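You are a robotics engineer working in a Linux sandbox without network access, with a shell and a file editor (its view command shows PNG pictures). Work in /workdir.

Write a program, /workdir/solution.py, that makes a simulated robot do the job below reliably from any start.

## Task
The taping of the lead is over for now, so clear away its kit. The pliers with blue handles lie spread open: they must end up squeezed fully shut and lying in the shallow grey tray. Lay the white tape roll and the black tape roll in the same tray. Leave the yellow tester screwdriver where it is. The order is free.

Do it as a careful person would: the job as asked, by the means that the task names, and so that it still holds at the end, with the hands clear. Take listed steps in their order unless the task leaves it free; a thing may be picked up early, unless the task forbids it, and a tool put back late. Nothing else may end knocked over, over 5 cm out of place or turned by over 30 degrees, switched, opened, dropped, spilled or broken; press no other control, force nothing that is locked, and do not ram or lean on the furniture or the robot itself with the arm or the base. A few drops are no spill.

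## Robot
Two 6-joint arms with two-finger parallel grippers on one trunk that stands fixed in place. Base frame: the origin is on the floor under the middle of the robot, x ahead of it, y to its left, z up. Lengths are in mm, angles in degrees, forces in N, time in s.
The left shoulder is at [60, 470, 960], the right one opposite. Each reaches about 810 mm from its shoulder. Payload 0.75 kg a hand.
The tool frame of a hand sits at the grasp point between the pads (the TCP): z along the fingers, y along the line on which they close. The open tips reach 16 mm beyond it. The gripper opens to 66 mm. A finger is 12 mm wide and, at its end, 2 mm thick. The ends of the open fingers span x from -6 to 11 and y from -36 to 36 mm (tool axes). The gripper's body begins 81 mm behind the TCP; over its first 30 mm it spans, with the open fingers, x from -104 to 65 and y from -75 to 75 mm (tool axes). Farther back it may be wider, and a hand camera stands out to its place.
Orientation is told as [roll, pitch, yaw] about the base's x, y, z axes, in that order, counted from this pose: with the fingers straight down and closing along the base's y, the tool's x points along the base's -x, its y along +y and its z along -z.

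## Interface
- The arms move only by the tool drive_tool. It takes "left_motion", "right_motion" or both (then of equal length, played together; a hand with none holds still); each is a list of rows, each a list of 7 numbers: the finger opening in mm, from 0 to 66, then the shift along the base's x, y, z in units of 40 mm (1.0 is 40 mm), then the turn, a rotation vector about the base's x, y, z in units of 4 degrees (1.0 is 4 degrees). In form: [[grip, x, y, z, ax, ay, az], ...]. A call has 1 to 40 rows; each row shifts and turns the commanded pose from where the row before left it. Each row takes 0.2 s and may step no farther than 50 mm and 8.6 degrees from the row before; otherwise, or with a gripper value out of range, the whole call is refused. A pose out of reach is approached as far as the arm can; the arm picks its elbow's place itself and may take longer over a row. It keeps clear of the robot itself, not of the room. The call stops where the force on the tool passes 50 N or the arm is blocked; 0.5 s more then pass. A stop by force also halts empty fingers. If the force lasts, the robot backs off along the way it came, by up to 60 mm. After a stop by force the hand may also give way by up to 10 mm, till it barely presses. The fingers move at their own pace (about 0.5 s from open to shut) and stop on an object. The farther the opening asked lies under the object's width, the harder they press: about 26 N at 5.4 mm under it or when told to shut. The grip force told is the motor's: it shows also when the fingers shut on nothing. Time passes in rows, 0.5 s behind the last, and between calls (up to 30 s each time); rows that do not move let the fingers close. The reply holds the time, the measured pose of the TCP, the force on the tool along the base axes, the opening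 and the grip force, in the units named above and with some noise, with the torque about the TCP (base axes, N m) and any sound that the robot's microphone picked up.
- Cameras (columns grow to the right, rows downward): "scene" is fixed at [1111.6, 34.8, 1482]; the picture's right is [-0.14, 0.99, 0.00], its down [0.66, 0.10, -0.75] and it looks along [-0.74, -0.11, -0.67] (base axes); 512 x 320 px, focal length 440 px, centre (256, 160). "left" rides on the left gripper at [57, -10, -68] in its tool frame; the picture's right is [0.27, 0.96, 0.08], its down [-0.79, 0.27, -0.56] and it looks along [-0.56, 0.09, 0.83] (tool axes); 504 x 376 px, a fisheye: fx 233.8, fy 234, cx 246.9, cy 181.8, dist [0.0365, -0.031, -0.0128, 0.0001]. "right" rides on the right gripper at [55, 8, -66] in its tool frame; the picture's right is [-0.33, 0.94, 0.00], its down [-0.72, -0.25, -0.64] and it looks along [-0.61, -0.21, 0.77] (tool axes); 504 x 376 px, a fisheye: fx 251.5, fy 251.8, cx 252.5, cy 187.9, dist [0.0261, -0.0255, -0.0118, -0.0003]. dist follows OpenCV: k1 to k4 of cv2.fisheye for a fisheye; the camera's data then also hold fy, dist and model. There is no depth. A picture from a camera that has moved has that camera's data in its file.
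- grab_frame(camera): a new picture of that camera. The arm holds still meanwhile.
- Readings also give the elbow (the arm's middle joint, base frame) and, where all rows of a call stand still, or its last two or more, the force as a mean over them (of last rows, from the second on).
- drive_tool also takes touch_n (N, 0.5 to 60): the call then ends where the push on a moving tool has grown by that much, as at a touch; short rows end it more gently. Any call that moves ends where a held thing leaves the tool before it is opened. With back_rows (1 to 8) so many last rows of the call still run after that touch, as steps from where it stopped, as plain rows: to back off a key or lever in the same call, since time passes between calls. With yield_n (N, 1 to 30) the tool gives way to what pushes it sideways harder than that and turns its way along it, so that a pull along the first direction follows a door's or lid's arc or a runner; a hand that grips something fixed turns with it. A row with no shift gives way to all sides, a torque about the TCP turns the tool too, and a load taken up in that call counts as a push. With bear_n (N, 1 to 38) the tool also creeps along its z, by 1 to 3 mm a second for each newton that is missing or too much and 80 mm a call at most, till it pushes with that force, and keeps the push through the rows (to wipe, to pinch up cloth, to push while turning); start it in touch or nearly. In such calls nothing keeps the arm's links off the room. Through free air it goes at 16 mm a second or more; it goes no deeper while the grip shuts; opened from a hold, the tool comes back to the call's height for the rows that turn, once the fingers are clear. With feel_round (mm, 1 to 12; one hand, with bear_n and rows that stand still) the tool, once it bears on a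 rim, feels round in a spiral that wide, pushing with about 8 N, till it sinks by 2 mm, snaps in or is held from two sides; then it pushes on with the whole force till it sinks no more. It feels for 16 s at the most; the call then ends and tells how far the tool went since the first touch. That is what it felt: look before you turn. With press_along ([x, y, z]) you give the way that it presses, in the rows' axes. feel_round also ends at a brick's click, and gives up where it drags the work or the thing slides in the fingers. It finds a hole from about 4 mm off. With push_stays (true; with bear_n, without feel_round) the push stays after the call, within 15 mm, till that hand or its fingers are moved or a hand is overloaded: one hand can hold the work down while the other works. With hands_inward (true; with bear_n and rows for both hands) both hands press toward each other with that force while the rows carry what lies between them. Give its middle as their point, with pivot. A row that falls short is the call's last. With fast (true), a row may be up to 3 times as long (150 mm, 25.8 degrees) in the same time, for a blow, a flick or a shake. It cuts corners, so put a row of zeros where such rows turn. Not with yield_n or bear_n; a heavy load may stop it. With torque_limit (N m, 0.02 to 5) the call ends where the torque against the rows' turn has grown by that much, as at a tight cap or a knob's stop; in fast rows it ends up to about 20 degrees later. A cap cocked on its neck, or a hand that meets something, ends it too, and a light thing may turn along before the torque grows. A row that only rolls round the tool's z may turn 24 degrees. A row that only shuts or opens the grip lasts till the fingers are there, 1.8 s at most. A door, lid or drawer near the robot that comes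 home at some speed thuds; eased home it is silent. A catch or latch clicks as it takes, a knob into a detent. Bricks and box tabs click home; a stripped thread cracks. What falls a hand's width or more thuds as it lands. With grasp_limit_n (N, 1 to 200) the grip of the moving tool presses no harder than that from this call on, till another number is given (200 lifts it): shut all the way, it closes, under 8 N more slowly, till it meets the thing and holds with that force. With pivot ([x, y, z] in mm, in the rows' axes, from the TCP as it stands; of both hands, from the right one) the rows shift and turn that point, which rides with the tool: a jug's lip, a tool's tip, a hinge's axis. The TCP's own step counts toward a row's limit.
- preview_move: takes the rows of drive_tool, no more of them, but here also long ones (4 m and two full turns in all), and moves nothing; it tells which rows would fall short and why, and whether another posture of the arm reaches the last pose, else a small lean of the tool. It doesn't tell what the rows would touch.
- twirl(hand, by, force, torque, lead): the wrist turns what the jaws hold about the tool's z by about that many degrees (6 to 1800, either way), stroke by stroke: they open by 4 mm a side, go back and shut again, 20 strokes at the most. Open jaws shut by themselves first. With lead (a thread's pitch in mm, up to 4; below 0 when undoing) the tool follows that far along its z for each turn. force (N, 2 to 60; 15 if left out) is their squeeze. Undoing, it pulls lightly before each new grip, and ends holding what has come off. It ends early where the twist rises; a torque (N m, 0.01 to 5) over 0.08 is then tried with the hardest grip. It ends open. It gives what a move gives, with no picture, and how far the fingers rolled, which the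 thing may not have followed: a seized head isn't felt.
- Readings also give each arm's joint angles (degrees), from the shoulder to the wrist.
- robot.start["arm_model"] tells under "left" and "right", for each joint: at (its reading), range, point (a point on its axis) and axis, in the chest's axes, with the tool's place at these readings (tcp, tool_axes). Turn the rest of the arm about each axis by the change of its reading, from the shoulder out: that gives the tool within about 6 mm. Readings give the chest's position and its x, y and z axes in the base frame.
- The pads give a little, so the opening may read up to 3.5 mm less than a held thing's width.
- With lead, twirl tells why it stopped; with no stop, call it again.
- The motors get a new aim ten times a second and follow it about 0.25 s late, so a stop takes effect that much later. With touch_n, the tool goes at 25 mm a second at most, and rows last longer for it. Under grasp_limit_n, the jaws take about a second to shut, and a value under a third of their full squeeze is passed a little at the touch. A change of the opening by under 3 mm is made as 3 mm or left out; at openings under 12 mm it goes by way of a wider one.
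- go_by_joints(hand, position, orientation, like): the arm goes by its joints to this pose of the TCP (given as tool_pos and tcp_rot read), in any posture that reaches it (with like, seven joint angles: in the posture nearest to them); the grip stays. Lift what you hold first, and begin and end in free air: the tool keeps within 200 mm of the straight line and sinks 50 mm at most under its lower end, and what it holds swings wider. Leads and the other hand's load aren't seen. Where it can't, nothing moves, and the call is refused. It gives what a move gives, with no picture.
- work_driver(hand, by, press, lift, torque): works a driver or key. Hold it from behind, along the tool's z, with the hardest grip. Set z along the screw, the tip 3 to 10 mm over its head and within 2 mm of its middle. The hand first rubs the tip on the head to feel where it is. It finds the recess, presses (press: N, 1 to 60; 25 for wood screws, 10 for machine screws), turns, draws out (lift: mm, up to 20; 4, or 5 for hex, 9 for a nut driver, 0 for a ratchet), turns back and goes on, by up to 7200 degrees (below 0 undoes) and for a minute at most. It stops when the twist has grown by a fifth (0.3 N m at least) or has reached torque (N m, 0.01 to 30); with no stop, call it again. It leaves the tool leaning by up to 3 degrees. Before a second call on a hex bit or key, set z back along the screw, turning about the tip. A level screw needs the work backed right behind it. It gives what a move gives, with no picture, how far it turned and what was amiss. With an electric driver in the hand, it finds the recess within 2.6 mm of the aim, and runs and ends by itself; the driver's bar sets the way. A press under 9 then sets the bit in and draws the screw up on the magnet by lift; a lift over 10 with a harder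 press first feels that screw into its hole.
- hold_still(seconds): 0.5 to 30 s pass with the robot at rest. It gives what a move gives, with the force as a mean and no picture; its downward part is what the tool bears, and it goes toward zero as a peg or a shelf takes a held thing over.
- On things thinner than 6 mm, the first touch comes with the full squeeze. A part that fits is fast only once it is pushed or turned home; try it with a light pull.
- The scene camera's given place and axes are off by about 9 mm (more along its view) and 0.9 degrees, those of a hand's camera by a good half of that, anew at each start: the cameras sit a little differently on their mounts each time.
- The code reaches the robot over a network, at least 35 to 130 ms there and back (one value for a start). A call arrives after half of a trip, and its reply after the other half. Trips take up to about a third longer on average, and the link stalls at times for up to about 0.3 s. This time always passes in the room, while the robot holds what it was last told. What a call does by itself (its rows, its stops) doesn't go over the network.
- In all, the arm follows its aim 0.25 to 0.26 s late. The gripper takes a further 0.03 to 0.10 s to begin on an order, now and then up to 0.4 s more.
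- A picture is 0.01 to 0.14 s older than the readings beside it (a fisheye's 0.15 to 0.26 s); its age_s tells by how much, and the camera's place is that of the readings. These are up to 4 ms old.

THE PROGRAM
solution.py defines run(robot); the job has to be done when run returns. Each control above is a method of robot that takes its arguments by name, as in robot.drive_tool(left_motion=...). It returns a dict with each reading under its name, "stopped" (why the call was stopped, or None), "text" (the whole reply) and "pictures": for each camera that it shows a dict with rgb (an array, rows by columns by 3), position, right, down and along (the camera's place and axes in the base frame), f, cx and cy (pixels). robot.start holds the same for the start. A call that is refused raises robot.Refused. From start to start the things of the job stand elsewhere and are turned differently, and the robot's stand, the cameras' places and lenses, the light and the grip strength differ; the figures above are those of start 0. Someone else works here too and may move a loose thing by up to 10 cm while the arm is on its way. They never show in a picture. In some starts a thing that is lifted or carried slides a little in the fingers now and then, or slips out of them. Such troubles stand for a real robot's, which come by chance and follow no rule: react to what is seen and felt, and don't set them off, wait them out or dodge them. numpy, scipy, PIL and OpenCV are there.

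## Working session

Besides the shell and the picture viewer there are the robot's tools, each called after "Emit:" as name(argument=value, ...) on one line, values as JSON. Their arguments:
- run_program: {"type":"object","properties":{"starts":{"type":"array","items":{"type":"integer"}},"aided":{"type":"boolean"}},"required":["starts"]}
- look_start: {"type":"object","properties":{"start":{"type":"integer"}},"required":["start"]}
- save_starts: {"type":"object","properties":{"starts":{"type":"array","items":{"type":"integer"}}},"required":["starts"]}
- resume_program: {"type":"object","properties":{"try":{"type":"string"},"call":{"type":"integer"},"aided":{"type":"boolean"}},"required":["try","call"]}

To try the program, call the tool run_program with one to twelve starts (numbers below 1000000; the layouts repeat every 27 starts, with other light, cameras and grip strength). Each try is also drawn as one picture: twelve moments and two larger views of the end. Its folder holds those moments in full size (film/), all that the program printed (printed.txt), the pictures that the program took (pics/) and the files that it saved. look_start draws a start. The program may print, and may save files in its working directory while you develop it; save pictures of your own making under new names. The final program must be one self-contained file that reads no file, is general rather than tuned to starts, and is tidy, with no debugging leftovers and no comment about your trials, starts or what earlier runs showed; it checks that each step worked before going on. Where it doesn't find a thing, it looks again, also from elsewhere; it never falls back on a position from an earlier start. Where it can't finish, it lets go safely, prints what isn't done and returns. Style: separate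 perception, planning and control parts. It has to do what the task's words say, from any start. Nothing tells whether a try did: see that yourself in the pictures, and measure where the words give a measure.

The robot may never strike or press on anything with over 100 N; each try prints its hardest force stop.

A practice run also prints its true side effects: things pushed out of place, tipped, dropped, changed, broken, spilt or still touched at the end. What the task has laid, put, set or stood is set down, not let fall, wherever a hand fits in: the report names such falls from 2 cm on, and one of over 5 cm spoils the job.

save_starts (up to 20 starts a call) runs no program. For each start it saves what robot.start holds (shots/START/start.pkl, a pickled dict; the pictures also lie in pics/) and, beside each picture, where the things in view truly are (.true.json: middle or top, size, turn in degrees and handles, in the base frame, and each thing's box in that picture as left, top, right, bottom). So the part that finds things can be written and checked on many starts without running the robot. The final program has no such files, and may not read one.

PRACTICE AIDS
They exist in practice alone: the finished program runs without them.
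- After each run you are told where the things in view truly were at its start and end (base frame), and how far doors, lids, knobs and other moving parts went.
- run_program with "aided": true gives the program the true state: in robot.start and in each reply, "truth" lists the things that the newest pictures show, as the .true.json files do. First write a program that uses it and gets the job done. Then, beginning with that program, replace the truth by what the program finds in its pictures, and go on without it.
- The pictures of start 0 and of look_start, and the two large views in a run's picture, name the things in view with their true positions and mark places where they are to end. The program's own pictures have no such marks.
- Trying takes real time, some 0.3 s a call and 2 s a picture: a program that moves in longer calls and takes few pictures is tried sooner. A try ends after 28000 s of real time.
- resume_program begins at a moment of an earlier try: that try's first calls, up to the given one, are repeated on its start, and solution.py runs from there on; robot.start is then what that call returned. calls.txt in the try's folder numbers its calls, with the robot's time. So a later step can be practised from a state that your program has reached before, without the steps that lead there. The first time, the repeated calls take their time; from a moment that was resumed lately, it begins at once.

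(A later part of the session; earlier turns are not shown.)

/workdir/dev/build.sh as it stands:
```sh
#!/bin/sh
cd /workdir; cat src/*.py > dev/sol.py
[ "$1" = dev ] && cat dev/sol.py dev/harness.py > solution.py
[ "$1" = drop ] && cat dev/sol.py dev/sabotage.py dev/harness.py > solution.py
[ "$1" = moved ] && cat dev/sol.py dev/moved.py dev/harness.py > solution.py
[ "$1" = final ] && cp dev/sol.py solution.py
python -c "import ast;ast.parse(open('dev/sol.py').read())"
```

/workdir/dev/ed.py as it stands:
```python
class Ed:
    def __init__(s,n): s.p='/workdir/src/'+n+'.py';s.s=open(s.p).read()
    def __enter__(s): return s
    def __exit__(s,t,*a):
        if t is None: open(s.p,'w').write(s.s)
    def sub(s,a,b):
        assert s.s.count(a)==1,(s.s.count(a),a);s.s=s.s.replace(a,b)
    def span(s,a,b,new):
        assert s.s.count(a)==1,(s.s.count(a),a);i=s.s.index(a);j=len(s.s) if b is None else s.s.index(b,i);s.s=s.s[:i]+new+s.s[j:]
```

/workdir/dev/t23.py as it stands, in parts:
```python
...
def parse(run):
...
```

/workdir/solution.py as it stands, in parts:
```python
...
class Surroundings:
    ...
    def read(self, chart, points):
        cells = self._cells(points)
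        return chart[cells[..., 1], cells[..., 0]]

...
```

```bash
cd /workdir && cat src/g_job.py; cat dev/harness.py
```

```text
# ======================================================================================
# The job
# ======================================================================================

KIT = ("pliers", "white roll", "black roll")
FAR_VIEW, NEAR_VIEW = 230.0, 170.0      # heights of the TCP over the bench
HOVER = 30.0                            # height of the fingertips for the last look before a grip
WORK_REACH = 520.0                      # how far from the middle of the work things are sought


class Setback(Exception):
    """A step didn't work; the hand is empty, and the job goes on from a new look."""
    TRIES = 1       # how many of a thing's tries it uses up


class NotFound(Setback):
    """A search of the whole workplace came to nothing."""
    TRIES = 4


class Job:
    def __init__(self, robot):
        self.robot = robot
        bench = min(robot.start[f"{name}_tool_pos"][2] for name in HANDS) - FAR_VIEW
        self.arms = [Arm(robot, name, bench) for name in HANDS]
        self.out_working = set(self.arms)
        self.workplace = Workplace()
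        self.scene = self.without_arms(View(robot.start["pictures"]["scene"]))
        self.doubted = set()

    # ---- Looking ----------------------------------------------------------------------

    @property
    def bench(self):
        return min((arm.eye for arm in self.arms), key=lambda eye: eye.bench_doubt).bench

    @property
    def work_middle(self):
        """The tray's place or, till that is known, the point that the scene camera is aimed at."""
        if self.workplace.tray:
            return self.workplace.tray.middle
        return self.scene.position + self.scene.axes[2] * (self.bench - self.scene.position[2]) / self.scene.axes[2, 2]

    def without_arms(self, view):
        for arm in self.arms:
            view = view.without(*arm_balls(arm.kinematics, arm.position, arm.rotation))
        return view

    def view_scene(self):
        view = View(self.robot.grab_frame(camera="scene")["pictures"]["scene"])
        view.position, view.pivot, view.bench = self.scene.position, self.work_middle, self.scene.bench
        return self.without_arms(view)

    def align_scene(self, tray):
        """Shift the scene camera so that it sees the tray where a hand's camera has found it."""
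        seen = find_tray(self.scene, tray.middle, 40.0, tray.size)
        if seen and length(tray.middle - seen.middle) < 45.0:
            self.scene.position, self.scene.bench = self.scene.position + tray.middle - seen.middle, tray.middle[2]

    def make_way(self, worker=None):
        """Bring the arms to rest, except the one that is to work."""
        for arm in self.arms:
            if arm in self.out_working and arm is not worker:
                arm.rise_to(NEAR_VIEW)
                height = max(self.bench + FAR_VIEW + 20.0, arm.kinematics.shoulder[2] + 60.0)
                watched = level_grid(self.work_middle, 300.0, 50.0, self.bench)
                arm.move(*resting_pose(arm.kinematics, height, self.scene.position, watched), within=20.0)
        self.out_working = {worker}

    def nearest_arm(self, place):
        return min(self.arms, key=lambda arm: arm.distance_to(place))

    def arm_for(self, place):
        """The arm that serves the tray if it reaches this place too, else the one nearest to it."""
        arm = self.nearest_arm(self.workplace.tray.middle)
        return arm if arm.distance_to(place) < 630.0 else self.nearest_arm(place)

    def view(self, arm, place, height, swing):
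        """Look at a place with a hand's camera."""
        self.make_way(arm)
        if arm.eye.bench_doubt > 30.0 and self.workplace.tray:
            arm.eye.bench, arm.eye.bench_doubt = self.bench, 10.0
        arm.rise_to(NEAR_VIEW - 50.0)
        arm.opening = FULL_OPENING
        arm.move(*viewing_pose(arm, at_height(place, arm.eye.bench), height, swing), within=15.0)
        view = arm.look()
        if self.workplace.tray:
            self.workplace.follow_tray(view, search=self.workplace.tray.room(place) > 0)
        return view

    def places_to_look(self, name):
        """Where the named thing or the tray may be, the likeliest place first."""
        yield from self.likeliest(name)
        self.make_way()
        self.scene = self.view_scene()
        yield from self.hints(name)[:2]
        around = self.work_middle + at_height(260.0 * heading(np.array([90, -90, 135, -135, 45, -45, 180, 0])), 0.0)
        yield from filter(self.can_view, [self.work_middle, *around])

    def likeliest(self, name):
        """The place where it was last seen, as a list that is empty if it never was."""
        known = self.workplace.things.get(name)
        return [known.middle] if known else self.hints(name)[:1]

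    def hints(self, name):
        """Places where the scene camera's picture seems to show the named thing or the tray."""
        scene, near = self.scene, at_height(self.work_middle, self.bench)
        if name == "tray":
            found = [find_tray(scene, near, WORK_REACH)]
        else:
            found = [thing for thing in find_thing(scene, name, near, WORK_REACH) if thing.is_likely(scene)]
        return [thing.middle for thing in found if thing and self.can_view(thing.middle)]

    def can_view(self, place):
        arm = self.nearest_arm(place)
        return (arm.distance_to(place) < 800.0 and place[0] > arm.kinematics.shoulder[0] + 100.0
                and length((place - self.work_middle)[:2]) < WORK_REACH)

    def locate_tray(self):
        for place in self.places_to_look("tray"):
            arm = self.nearest_arm(place)
            views = [self.view(arm, place, FAR_VIEW, swing) for swing in (-40.0, 40.0)]
            if arm.eye.knows_bench and self.workplace.measure_tray(views, place):
                self.align_scene(self.workplace.tray)
                return
        raise NotFound("the tray wasn't found")

    def locate(self, name):
        """Get two good views of the thing; returns the arm that took them."""
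        for place in self.places_to_look(name):
            arm = self.arm_for(place)
            if self.examine(arm, name, place):
                return arm
        raise NotFound("not found")

    def examine(self, arm, name, place):
        first = self.view(arm, place, FAR_VIEW, -35.0)
        thing = self.workplace.follow(name, [first], place)
        place, height = (thing.middle, NEAR_VIEW) if thing and self.can_view(thing.middle) else (place, FAR_VIEW)
        return self.workplace.follow(name, [first, self.view(arm, place, height, 35.0)], place)

    def check_tray(self, arm):
        """Look again at the tray and at all that ought to lie in it."""
        workplace = self.workplace
        unseen = [thing.name for thing in workplace.things.values() if workplace.in_tray(thing)]
        views = [self.view(arm, workplace.tray.middle, NEAR_VIEW, -45.0)]
        if not workplace.tray.score:
            self.locate_tray()
        for swing in (15.0, 75.0, -75.0):
            views.append(self.view(arm, workplace.tray.middle, NEAR_VIEW, swing))
            unseen = [name for name in unseen
                      if not (workplace.follow(name, views, workplace.tray.middle) and workplace.is_stowed(name))]
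            if not unseen:
                return
        for name in unseen:
            workplace.lose(workplace.things[name])

    # ---- Handling ---------------------------------------------------------------------

    def choose_transfer(self, viewer, name):
        """The easiest of: either arm straight to the tray, or one arm to where the other takes over.

        Pliers whose handles are hard to get at are first slid to a better place.
        """
        workplace = self.workplace
        thing = workplace.things[name]
        surroundings = Surroundings(workplace, thing, viewer.eye.overviews)
        grip_costs = {arm: grip_cost(arm, thing, surroundings) for arm in self.arms}
        if name == "pliers" and not thing.propped and not workplace.in_tray(thing):
            slide = plan_slide(self.nearest_arm(thing.middle), thing, surroundings)
            if slide.cost < min(grip_costs.values()):
                return slide
        later_arms = [self.arm_for(place) for roll in self.left_over() if roll not in (name, "pliers")
                      for place in self.likeliest(roll)]
        spots = leaving_room(as_held(thing), later_arms, self.arms, surroundings)
        plans = [plan_transfer(arm, thing, spots, surroundings) for arm in self.arms]
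        second, first = sorted(self.arms, key=lambda arm: arm.distance_to(workplace.tray.middle))
        if min(plan.cost for plan in plans) > grip_costs[first] + 2 * RELAY_COST:
            for swing in (-40.0, 40.0):
                self.view(viewer, meeting_place(self.arms, workplace.tray), NEAR_VIEW, swing)
            plans.append(plan_relay(first, second, thing, Surroundings(workplace, thing, viewer.eye.overviews)))
        best = min(plans, key=lambda plan: plan.cost + (plan.arm is not viewer))
        if best.cost == np.inf:
            raise Setback("no arm can bring it to the tray")
        return best

    @staticmethod
    def hover(arm, pose, height, within):
        """Stand over a pose. The last stretch down runs along the fingers, which then sweep the least room."""
        position, rotation = pose
        above = position + HOVER * rotation[:, 2] / rotation[2, 2] + (height - HOVER) * UP
        if not arm.move(above, rotation, pace=20.0 + within / 2, within=within):
            raise Setback("the arm was stopped on its way")

    def aim(self, plan, planned):
        """Look at the thing from close by; returns the pose in which the hand is to grip it."""
        arm, name = plan.arm, planned.name
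        seen = self.workplace.follow(name, [arm.eye.views[-1], arm.look()], planned.middle)
        thing = self.workplace.things[name]
        if thing.distance_to(planned) > 25.0 or not seen and self.doubt_once(name, "close look"):
            raise Setback("no longer where it was seen")
        return plan.hold.pose(thing.middle, plan.pick_yaw + thing.yaw - planned.yaw, planned.lean)

    def reach_for(self, plan, name):
        """Bring the open fingers down beside the thing, with an eye on it; returns how far short they rest."""
        arm, thing = plan.arm, self.workplace.things[name]
        pose = plan.hold.pose(thing.middle, plan.pick_yaw, thing.lean)
        arm.opening = plan.opening
        self.hover(arm, pose, arm.position[2] - pose[0][2], 20.0)
        for height, within in [(80.0, 8.0)] + 3 * [(HOVER, 1.5)]:
            self.hover(arm, pose, height, within)
            pose = self.aim(plan, thing)
            if height == HOVER and length(np.cross(pose[0] - arm.position, pose[1][:, 2])) < 2.0:
                break
        for nudge in (2.0, -2.0, 0.0):
            above = arm.lower(*pose, past=4.0 if thing.propped else 30.0)
            if above < thing.height / 2:
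                return above
            position, rotation = self.aim(plan, thing)
            pose = position + nudge * thing.attitude[:, 0], rotation
            self.hover(arm, pose, HOVER, 1.5)
        raise Setback("the fingers didn't come to rest beside it")

    def doubt_once(self, *matter):
        """True the first time only: a doubtful step is done over once, and then taken as it comes."""
        is_new = matter not in self.doubted
        self.doubted.add(matter)
        return is_new

    def grip(self, plan, name):
        """Close the fingers with their whole force, which also squeezes the pliers shut; returns the load."""
        is_shallow = self.reach_for(plan, name) > 4.0
        arm, thing = plan.arm, self.workplace.things[name]
        self.workplace.lose(as_held(thing))
        arm.set_fingers(0.0)
        misfit = abs(arm.width - grip_width(thing))
        if misfit > 12.0 or (is_shallow or misfit > 6.5) and self.doubt_once(name, "grip"):
            self.let_go(arm)
            raise Setback("no firm grip")
        if isinstance(thing, Roll):
            return replace(thing, yaw=plan.pick_yaw)
        view = arm.look()
        seen = fit_thing([view], self.workplace.laid_flat(as_held(thing), view.bench))
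        return replace(as_held(seen if seen.is_sure and not thing.propped else thing), scale=thing.scale)

    def feel_load(self, arm, load, hold):
        """Note where the load is now, and make sure that the fingers still have it."""
        self.workplace.lose(hold.carried(load, arm.position, arm.rotation))
        if abs(arm.width - grip_width(load)) > 12.0:
            arm.set_fingers(0.0)
        if not arm.holds_something:
            arm.rise_to(NEAR_VIEW - 50.0)
            raise Setback("slipped out of the fingers")

    def carry(self, plan, load):
        """Lift the load and bring it over its goal, looking after each leg; returns the plan as it then stands."""
        arm, hold, goal, workplace = plan.arm, plan.hold, plan.goal, self.workplace
        load = hold.carried(load, arm.position, arm.rotation)
        pose = hold.pose(at_height(load.middle, arm.eye.bench + CARRY_HEIGHT), load.yaw)
        for _ in range(12):
            arm.rise_to(CARRY_HEIGHT + 10.0, pace=16.0)
            arm.move(*pose, pace=16.0, within=3.0)
            self.feel_load(arm, load, hold)
            view = arm.look(hold.carried(load, arm.position, arm.rotation))
            load = hold.carried(load, arm.position, arm.rotation)
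            if isinstance(load, Pliers):
                seen = as_held(fit_thing([view], load, hinges=view.rotation[None, :2, 1]))
                if seen.is_sure and seen.distance_to(load) > 10.0:
                    load, hold = seen, Hold.of(seen, arm.position, arm.rotation)
            if plan.kind == "to tray":
                tray = workplace.tray
                workplace.follow_tray(view.without(*load.hull()))
                if not workplace.tray.score and self.scene.bench is not None:
                    workplace.follow_tray(self.view_scene().without(*load.hull()), search=True, slack=25.0)
                goal = renew_goal(arm, hold, goal.taken_along(tray, workplace.tray), Surroundings(workplace, load))
            pose = hold.pose(at_height(goal.middle, view.bench + CARRY_HEIGHT), goal.yaw, goal.lean)
            shift, spin = length(pose[0] - arm.position), length(to_rotvec(pose[1] @ arm.rotation.T))
            if shift < 10.0 and spin < 6.0:
                break
            legs = np.ceil(max(shift / 130.0, spin / 70.0))
            pose = [part[0] for part in arm.kinematics.way((arm.position, arm.rotation), pose, [1 / legs], loaded=True)]
        arm.move(*pose, pace=16.0, within=3.0)
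        self.feel_load(arm, load, hold)
        return replace(plan, hold=hold, goal=goal)

    def set_down(self, plan, load):
        """Lower the load till it is borne; False if that is so high up that it must rest on something."""
        arm, goal = plan.arm, plan.goal
        ground = self.workplace.laid_flat(goal, arm.eye.bench).middle
        above = arm.lower(*plan.hold.pose(ground, goal.yaw, goal.lean))
        self.feel_load(arm, load, plan.hold)
        return above < (18.0 if isinstance(load, Pliers) else 15.0)

    def deliver(self, plan, load):
        """Lay the load at its goal or, if something lies in the way there, back where it came from."""
        arm = plan.arm
        plan = self.carry(replace(plan, hold=Hold.of(load, arm.position, arm.rotation)), load)
        if not self.set_down(plan, load) and self.doubt_once(load.name, "landing"):
            self.set_down(self.carry(replace(plan, goal=load, kind="relay"), load), load)
        self.let_go(arm)

    def slide(self, plan, name):
        """Drag or push the pliers along the bench by their head; the next look tells how far they came."""
        arm, goal = plan.arm, plan.goal
        self.reach_for(plan, name)
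        arm.set_fingers(0.0)
        hold = Hold.of(self.workplace.things[name], arm.position, arm.rotation)
        self.workplace.lose(goal)
        position, rotation = hold.pose(at_height(goal.middle, arm.eye.bench), goal.yaw)
        arm.move(position + 2.0 * UP, rotation, pace=10.0, within=10.0)
        arm.lower(position - 8.0 * UP, rotation)
        self.let_go(arm)

    @staticmethod
    def let_go(arm):
        arm.set_fingers(release_opening(arm.width))
        arm.rise_to(60.0, pace=10.0)

    def stow(self, name):
        """One try at bringing the thing to the tray, or at least nearer to it."""
        viewer = self.locate(name)
        if self.workplace.is_stowed(name):
            return
        plan = self.choose_transfer(viewer, name)
        if plan.arm is not viewer and not self.examine(plan.arm, name, self.workplace.things[name].middle):
            raise Setback("no longer where it was seen")
        if plan.kind == "slide":
            self.slide(plan, name)
        else:
            self.deliver(plan, self.grip(plan, name))
        if plan.kind == "to tray":
            self.check_tray(plan.arm)

    def left_over(self):
        return [name for name in KIT if not self.workplace.is_stowed(name)]

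    def work(self):
        self.locate_tray()
        tries = dict.fromkeys(KIT, 8)
        while names := [name for name in self.left_over() if tries[name] > 0]:
            try:
                self.stow(names[0])
                tries[names[0]] -= 1
            except Setback as setback:
                print(f"{names[0]}: {setback}")
                tries[names[0]] -= setback.TRIES
        if self.left_over():
            self.check_tray(self.nearest_arm(self.workplace.tray.middle))

    def wind_up(self):
        """Set down whatever is still held, and bring the hands clear."""
        for arm in self.arms:
            if arm.holds_something:
                arm.lower(at_height(arm.position, arm.eye.bench + TIP_REACH), arm.rotation)
                self.let_go(arm)
        self.make_way()


def run(robot):
    job = Job(robot)
    for stage in (job.work, job.wind_up):
        try:
            stage()
        except Exception as trouble:    # whatever ends the work, the hands have to let go and come clear
            print(f"Can't go on: {trouble!r}")
    left_over = job.left_over()
    print("Not done: " + ", ".join(left_over) if left_over else "The shut pliers and both rolls lie in the tray.")


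# ---- DEV HARNESS ----
import pickle, time, traceback, io
_run=run
def run(robot):
    np.set_printoptions(precision=1,suppress=True,linewidth=200)
    f=open('log.txt','w');V=[];st={'t':0,'T':robot.start.get('truth') or []}
    def L(*a): print(f"{st['t']:6.1f}",*a,file=f,flush=True)
    def S(x):
        if isinstance(x,Thing): return f"<{x.name} {x.middle} y{x.yaw:.1f} l{np.array(x.lean)} s{x.scale:.3f} {getattr(x,'spread',0):.1f} sc{x.score:.2f}{' PROP'*x.propped}>"
        if isinstance(x,Tray): return f"<tray {x.middle} y{x.yaw:.1f} {x.size} sc{x.score:.2f} n{x.sides_seen}>"
        if isinstance(x,Transfer): return f"<plan {x.cost:.1f} {x.arm.name} {S(x.hold)} py{x.pick_yaw:.0f} {S(x.goal)} {x.kind}>"
        if isinstance(x,Hold): return f"<hold {x.offset} {Rotation.from_matrix(x.rotation@FINGERS_DOWN).as_euler('ZXY',degrees=True)}>"
        if isinstance(x,Arm): return x.name
        if isinstance(x,(list,tuple)): return '('+' '.join(S(y) for y in x[:3])+')'
        if isinstance(x,np.ndarray): return str(x) if x.size<4 else ''
        if isinstance(x,(float,np.floating)): return f'{x:.1f}'
        return str(x) if isinstance(x,(str,bool,int,np.bool_)) or x is None else ''
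    class Proxy:
        def __getattr__(s,n): return getattr(robot,n)
        def drive_tool(s,**k):
            r=robot.drive_tool(**k);h='left' if 'left_motion' in k else 'right';st['t']=r['t']
            L('      .',h[0],len(k[h+'_motion']),r[h+'_tool_pos'],r[h+'_tcp_rot'],r[h+'_wrist_force'],r[h+'_width'],r['stopped'] or '',*[l for l in r['text'].split('\n') if 'sound' in l or 'heard' in l]);return r
        def grab_frame(s,camera):
            r=robot.grab_frame(camera=camera);st['pic']=r['pictures'][camera];st['T']=r.get('truth') or [];return r
    def spy(owner,n,depth=[0]):
        g=owner[n] if isinstance(owner,dict) else getattr(owner,n)
        def w(*a,**k):
            quiet=depth[0]>0;leaf=n.startswith('find_') or n=='fit_propped';depth[0]+=leaf;t0=time.process_time()
            try: r=g(*a,**k)
            except Setback as e: L(n,'SETBACK',e);raise
            except Exception:
                if n in('work','wind_up'): L(traceback.format_exc())
                raise
            finally: depth[0]-=leaf
            if not quiet: L(n,*[S(x) for x in a if not isinstance(x,(Thing,Tray,tuple,list,Hold,Transfer))],'->',S(r),f'{time.process_time()-t0:.1f}s')
            return r
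        if isinstance(owner,dict): owner[n]=w
        else: setattr(owner,n,w)
    G=_run.__globals__
    for n in 'fit_propped fit_thing fit_tray find_tray find_thing plan_transfer plan_relay plan_slide grip_cost renew_goal'.split(): spy(G,n)
    for n in 'lower'.split(): spy(Arm,n)
    spy(Workplace,'follow')
    for n in 'work wind_up stow locate grip carry check_tray choose_transfer'.split(): spy(Job,n)
    ol=Arm.look
    def N(t):
        if 'roll' not in t['name']: return t['name'].split()[-1]
        sizes=st.setdefault('sizes',set());sizes|={tuple(x['size']) for x in st['T']+(robot.start.get('truth') or []) if 'roll' in x['name'] and 'size' in x}
        return 'roll' if len(sizes)!=2 else 'WB'[sorted(sizes).index(tuple(t['size']))]
    def look(a,load=None):
        t0=time.process_time();v=ol(a,load);e=a.eye;p=dict(st['pic']);p['rgb']=cv2.imencode('.png',np.asarray(p['rgb'],np.uint8))[1]
        V.append(dict(arm=a.name,pic=p,position=v.position,axes=v.axes,tcp=v.tcp,rotation=v.rotation,width=a.width,bench=e.bench,truth=st['T'],load=load and dict(load.__dict__)))
        L(f'LOOK#{len(V)-1}',a.name,a.position,f'bench {e.bench:.1f}~{e.bench_doubt:.1f}',e.skew,f'{time.process_time()-t0:.1f}s',*[f"{N(t)}{t['centre']}y{t.get('yaw')}t{t.get('tilt')}" if 'now' not in t else f"now{t['now']}" for t in st['T'] if 'centre' in t and any(k in t['name'] for k in('pliers','roll','tray'))]);return v
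    Arm.look=look
    SC=[];ovs=Job.view_scene
    def view_scene(job):
        v=ovs(job);p=dict(st['pic']);p['rgb']=cv2.imencode('.png',np.asarray(p['rgb'],np.uint8))[1]
        SC.append(dict(pic=p,position=v.position,clear=v.clear>0,bench=v.bench,tray=job.workplace.tray and dict(job.workplace.tray.__dict__)));L(f'SCENE#{len(SC)-1}',v.position-p['position'],S(job.workplace.tray));return v
    Job.view_scene=view_scene
    try: _run(Proxy())
    except Exception: traceback.print_exc();L(traceback.format_exc())
    pickle.dump(SC,open('scenes.pkl','wb'));pickle.dump(V,open('views.pkl','wb'));print('t',st['t'],'looks',len(V))
```

```bash
cd /workdir && export OMP_NUM_THREADS=1 OPENBLAS_NUM_THREADS=1
grep -n "\.force\|wrist_force" src/*.py dev/*.py | head
cd dev && python - <<'E'
from ed import Ed
with Ed('f_control') as e:
    e.sub('''        self.force = np.array(reply[f"{self.name}_wrist_force"], float)\n''','')
E
cd .. 
for f in src/*.py; do echo "$f head:[$(head -c 20 $f | od -c | head -1)] tail:[$(tail -c 6 $f | od -c | head -1)]"; done
dev/build.sh final
python - <<'E'
import ast,re,collections
s=open('/workdir/solution.py').read()
L=s.split('\n')
print('long',[(i+1,len(l)) for i,l in enumerate(L) if len(l)>120])
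print('trail',[i+1 for i,l in enumerate(L) if l!=l.rstrip()])
t=ast.parse(s)
words=collections.Counter(re.findall(r'[A-Za-z_]\w*',re.sub(r'""".*?"""','',re.sub(r'#.*','',s),flags=re.S)))
names=set()
for n in ast.walk(t):
    if isinstance(n,(ast.FunctionDef,ast.ClassDef)): names.add(n.name)
    if isinstance(n,ast.Name) and isinstance(n.ctx,ast.Store): names.add(n.id)
    if isinstance(n,ast.Attribute) and isinstance(n.ctx,ast.Store): names.add(n.attr)
    if isinstance(n,ast.alias): names.add(n.asname or n.name)
print('once',[n for n in names if words[n]<2])
# unused locals / args
for f in ast.walk(t):
    if isinstance(f,ast.FunctionDef):
        st={n.id for n in ast.walk(f) if isinstance(n,ast.Name) and isinstance(n.ctx,ast.Store)}|{a.arg for a in f.args.args}
        ld={n.id for n in ast.walk(f) if isinstance(n,ast.Name) and isinstance(n.ctx,ast.Load)}
        u=st-ld-{'_','self','cls'}
        if u: print(f.name,f.lineno,u)
st={n.attr for n in ast.walk(t) if isinstance(n,ast.Attribute) and isinstance(n.ctx,ast.Store)}
ld={n.attr for n in ast.walk(t) if isinstance(n,ast.Attribute) and isinstance(n.ctx,ast.Load)}
print('attrs',st-ld)
for i,l in enumerate(L):
    if l.startswith(('def ','class ','@','# ===','# ---')) and not L[i-1].startswith(('@','#')):
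        k=0
        while L[i-1-k]=='': k+=1
        if k!=2: print('blank',i+1,k,l[:50],'|',L[i-1-k][:40])
E
grep -n -i "start \|trial\|run \|earlier\|debug\|todo\|truth" solution.py | grep "#\|\"\"\""
```

```text
src/f_control.py:51:        self.force = np.array(reply[f"{self.name}_wrist_force"], float)
dev/harness.py:24:            L('      .',h[0],len(k[h+'_motion']),r[h+'_tool_pos'],r[h+'_tcp_rot'],r[h+'_wrist_force'],r[h+'_width'],r['stopped'] or '',*[l for l in r['text'].split('\n') if 'sound' in l or 'heard' in l]);return r
dev/probe_lib.py:19:        print(tag,'cmd',p.round(1),'err',(s.p-p).round(1),'dq',(s.q-q0).round(1),'lag',(qc-s.q).round(2),'F',d[h+'_wrist_force'],'w',d[h+'_width'],d[h+'_grasp_force'],d['stopped'])
dev/sol.py:1442:        self.force = np.array(reply[f"{self.name}_wrist_force"], float)
dev/t1.py:14:  tau=np.array([jac('right',q)@np.r_[d['right_wrist_force'],d['right_moment']] for h,t,qc,q0,q,d in M])
src/a_head.py head:[0000000   "   "   "   C   l   e   a   r       a   w   a   y       t   h] tail:[0000000   =   -   1   )  \n  \n]
src/b_view.py head:[0000000   #       =   =   =   =   =   =   =   =   =   =   =   =   =   =] tail:[0000000   n   (   )  \n  \n  \n]
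src/c_bench.py head:[0000000   #       -   -   -   -       T   h   e       b   e   n   c   h] tail:[0000000   r   e   d  \n  \n  \n]
src/d_things.py head:[0000000   #       -   -   -   -       T   h   e       t   h   i   n   g] tail:[0000000   l   e   )  \n  \n  \n]
src/e_plan.py head:[0000000   #       =   =   =   =   =   =   =   =   =   =   =   =   =   =] tail:[0000000   2   )   )  \n  \n  \n]
src/f_control.py head:[0000000   #       =   =   =   =   =   =   =   =   =   =   =   =   =   =] tail:[0000000   =   3   )  \n  \n  \n]
src/g_job.py head:[0000000   #       =   =   =   =   =   =   =   =   =   =   =   =   =   =] tail:[0000000   a   y   .   "   )  \n]
long []
trail []
once ['floor']
is_likely 636 {'view'}
attrs set()
blank 68 1 # ================================================ |     return np.concatenate([xy, np.broadc
blank 256 1 def top_view(view, channel, grid): | # ---- The bench, known by its speckles 
blank 410 1 @dataclass(frozen=True) | # ---- The things. Each model has a usua
blank 1396 1 class JointLag: | # ======================================
137:    """A square of points on a level plane; columns run along x and rows along y."""
1484:        """Commands that run ahead of the aims by each joint's lag, and the joints' last directions."""
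```

```bash
cd /workdir && export OMP_NUM_THREADS=1 OPENBLAS_NUM_THREADS=1
echo >> src/a_head.py
cd dev && python - <<'E'
from ed import Ed
with Ed('d_things') as e:
    e.sub('''    @property
    def floor(self):
        return self.middle[2] + self.WALL

''','')
E
cd .. && dev/build.sh final && sed -n 62,76p solution.py && tail -15 solution.py && grep -c "pickle\|open(" solution.py; python -c "
for base,l in zip(range(110000,999999,73000),[15,8,20,16,23,0,6,3,11,19,25,13]):
    s=base+(l-base)%27; print(s,s%27,end=' | ')
"
```

```text
def at_height(xy, z):
    xy = np.asarray(xy, float)[..., :2]
    return np.concatenate([xy, np.broadcast_to(z, xy.shape[:-1])[..., None]], axis=-1)


# ======================================================================================
# Perception
# ======================================================================================

LENS_LIMIT = 1.02   # radians off its axis to which a fisheye's picture is usable
UNIT_BALL = np.array([turn("z", a) @ turn("y", b)[0] for a, b in product(range(0, 360, 30), range(-90, 91, 30))])


            if arm.holds_something:
                arm.lower(at_height(arm.position, arm.eye.bench + TIP_REACH), arm.rotation)
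                self.let_go(arm)
        self.make_way()


def run(robot):
    job = Job(robot)
    for stage in (job.work, job.wind_up):
        try:
            stage()
        except Exception as trouble:    # whatever ends the work, the hands have to let go and come clear
            print(f"Can't go on: {trouble!r}")
    left_over = job.left_over()
    print("Not done: " + ", ".join(left_over) if left_over else "The shut pliers and both rolls lie in the tray.")
0
110013 15 | 183014 8 | 256007 20 | 329011 16 | 402026 23 | 475011 0 | 548025 6 | 621003 3 | 694019 11 | 767008 19 | 840022 25 | 913018 13 | 
```

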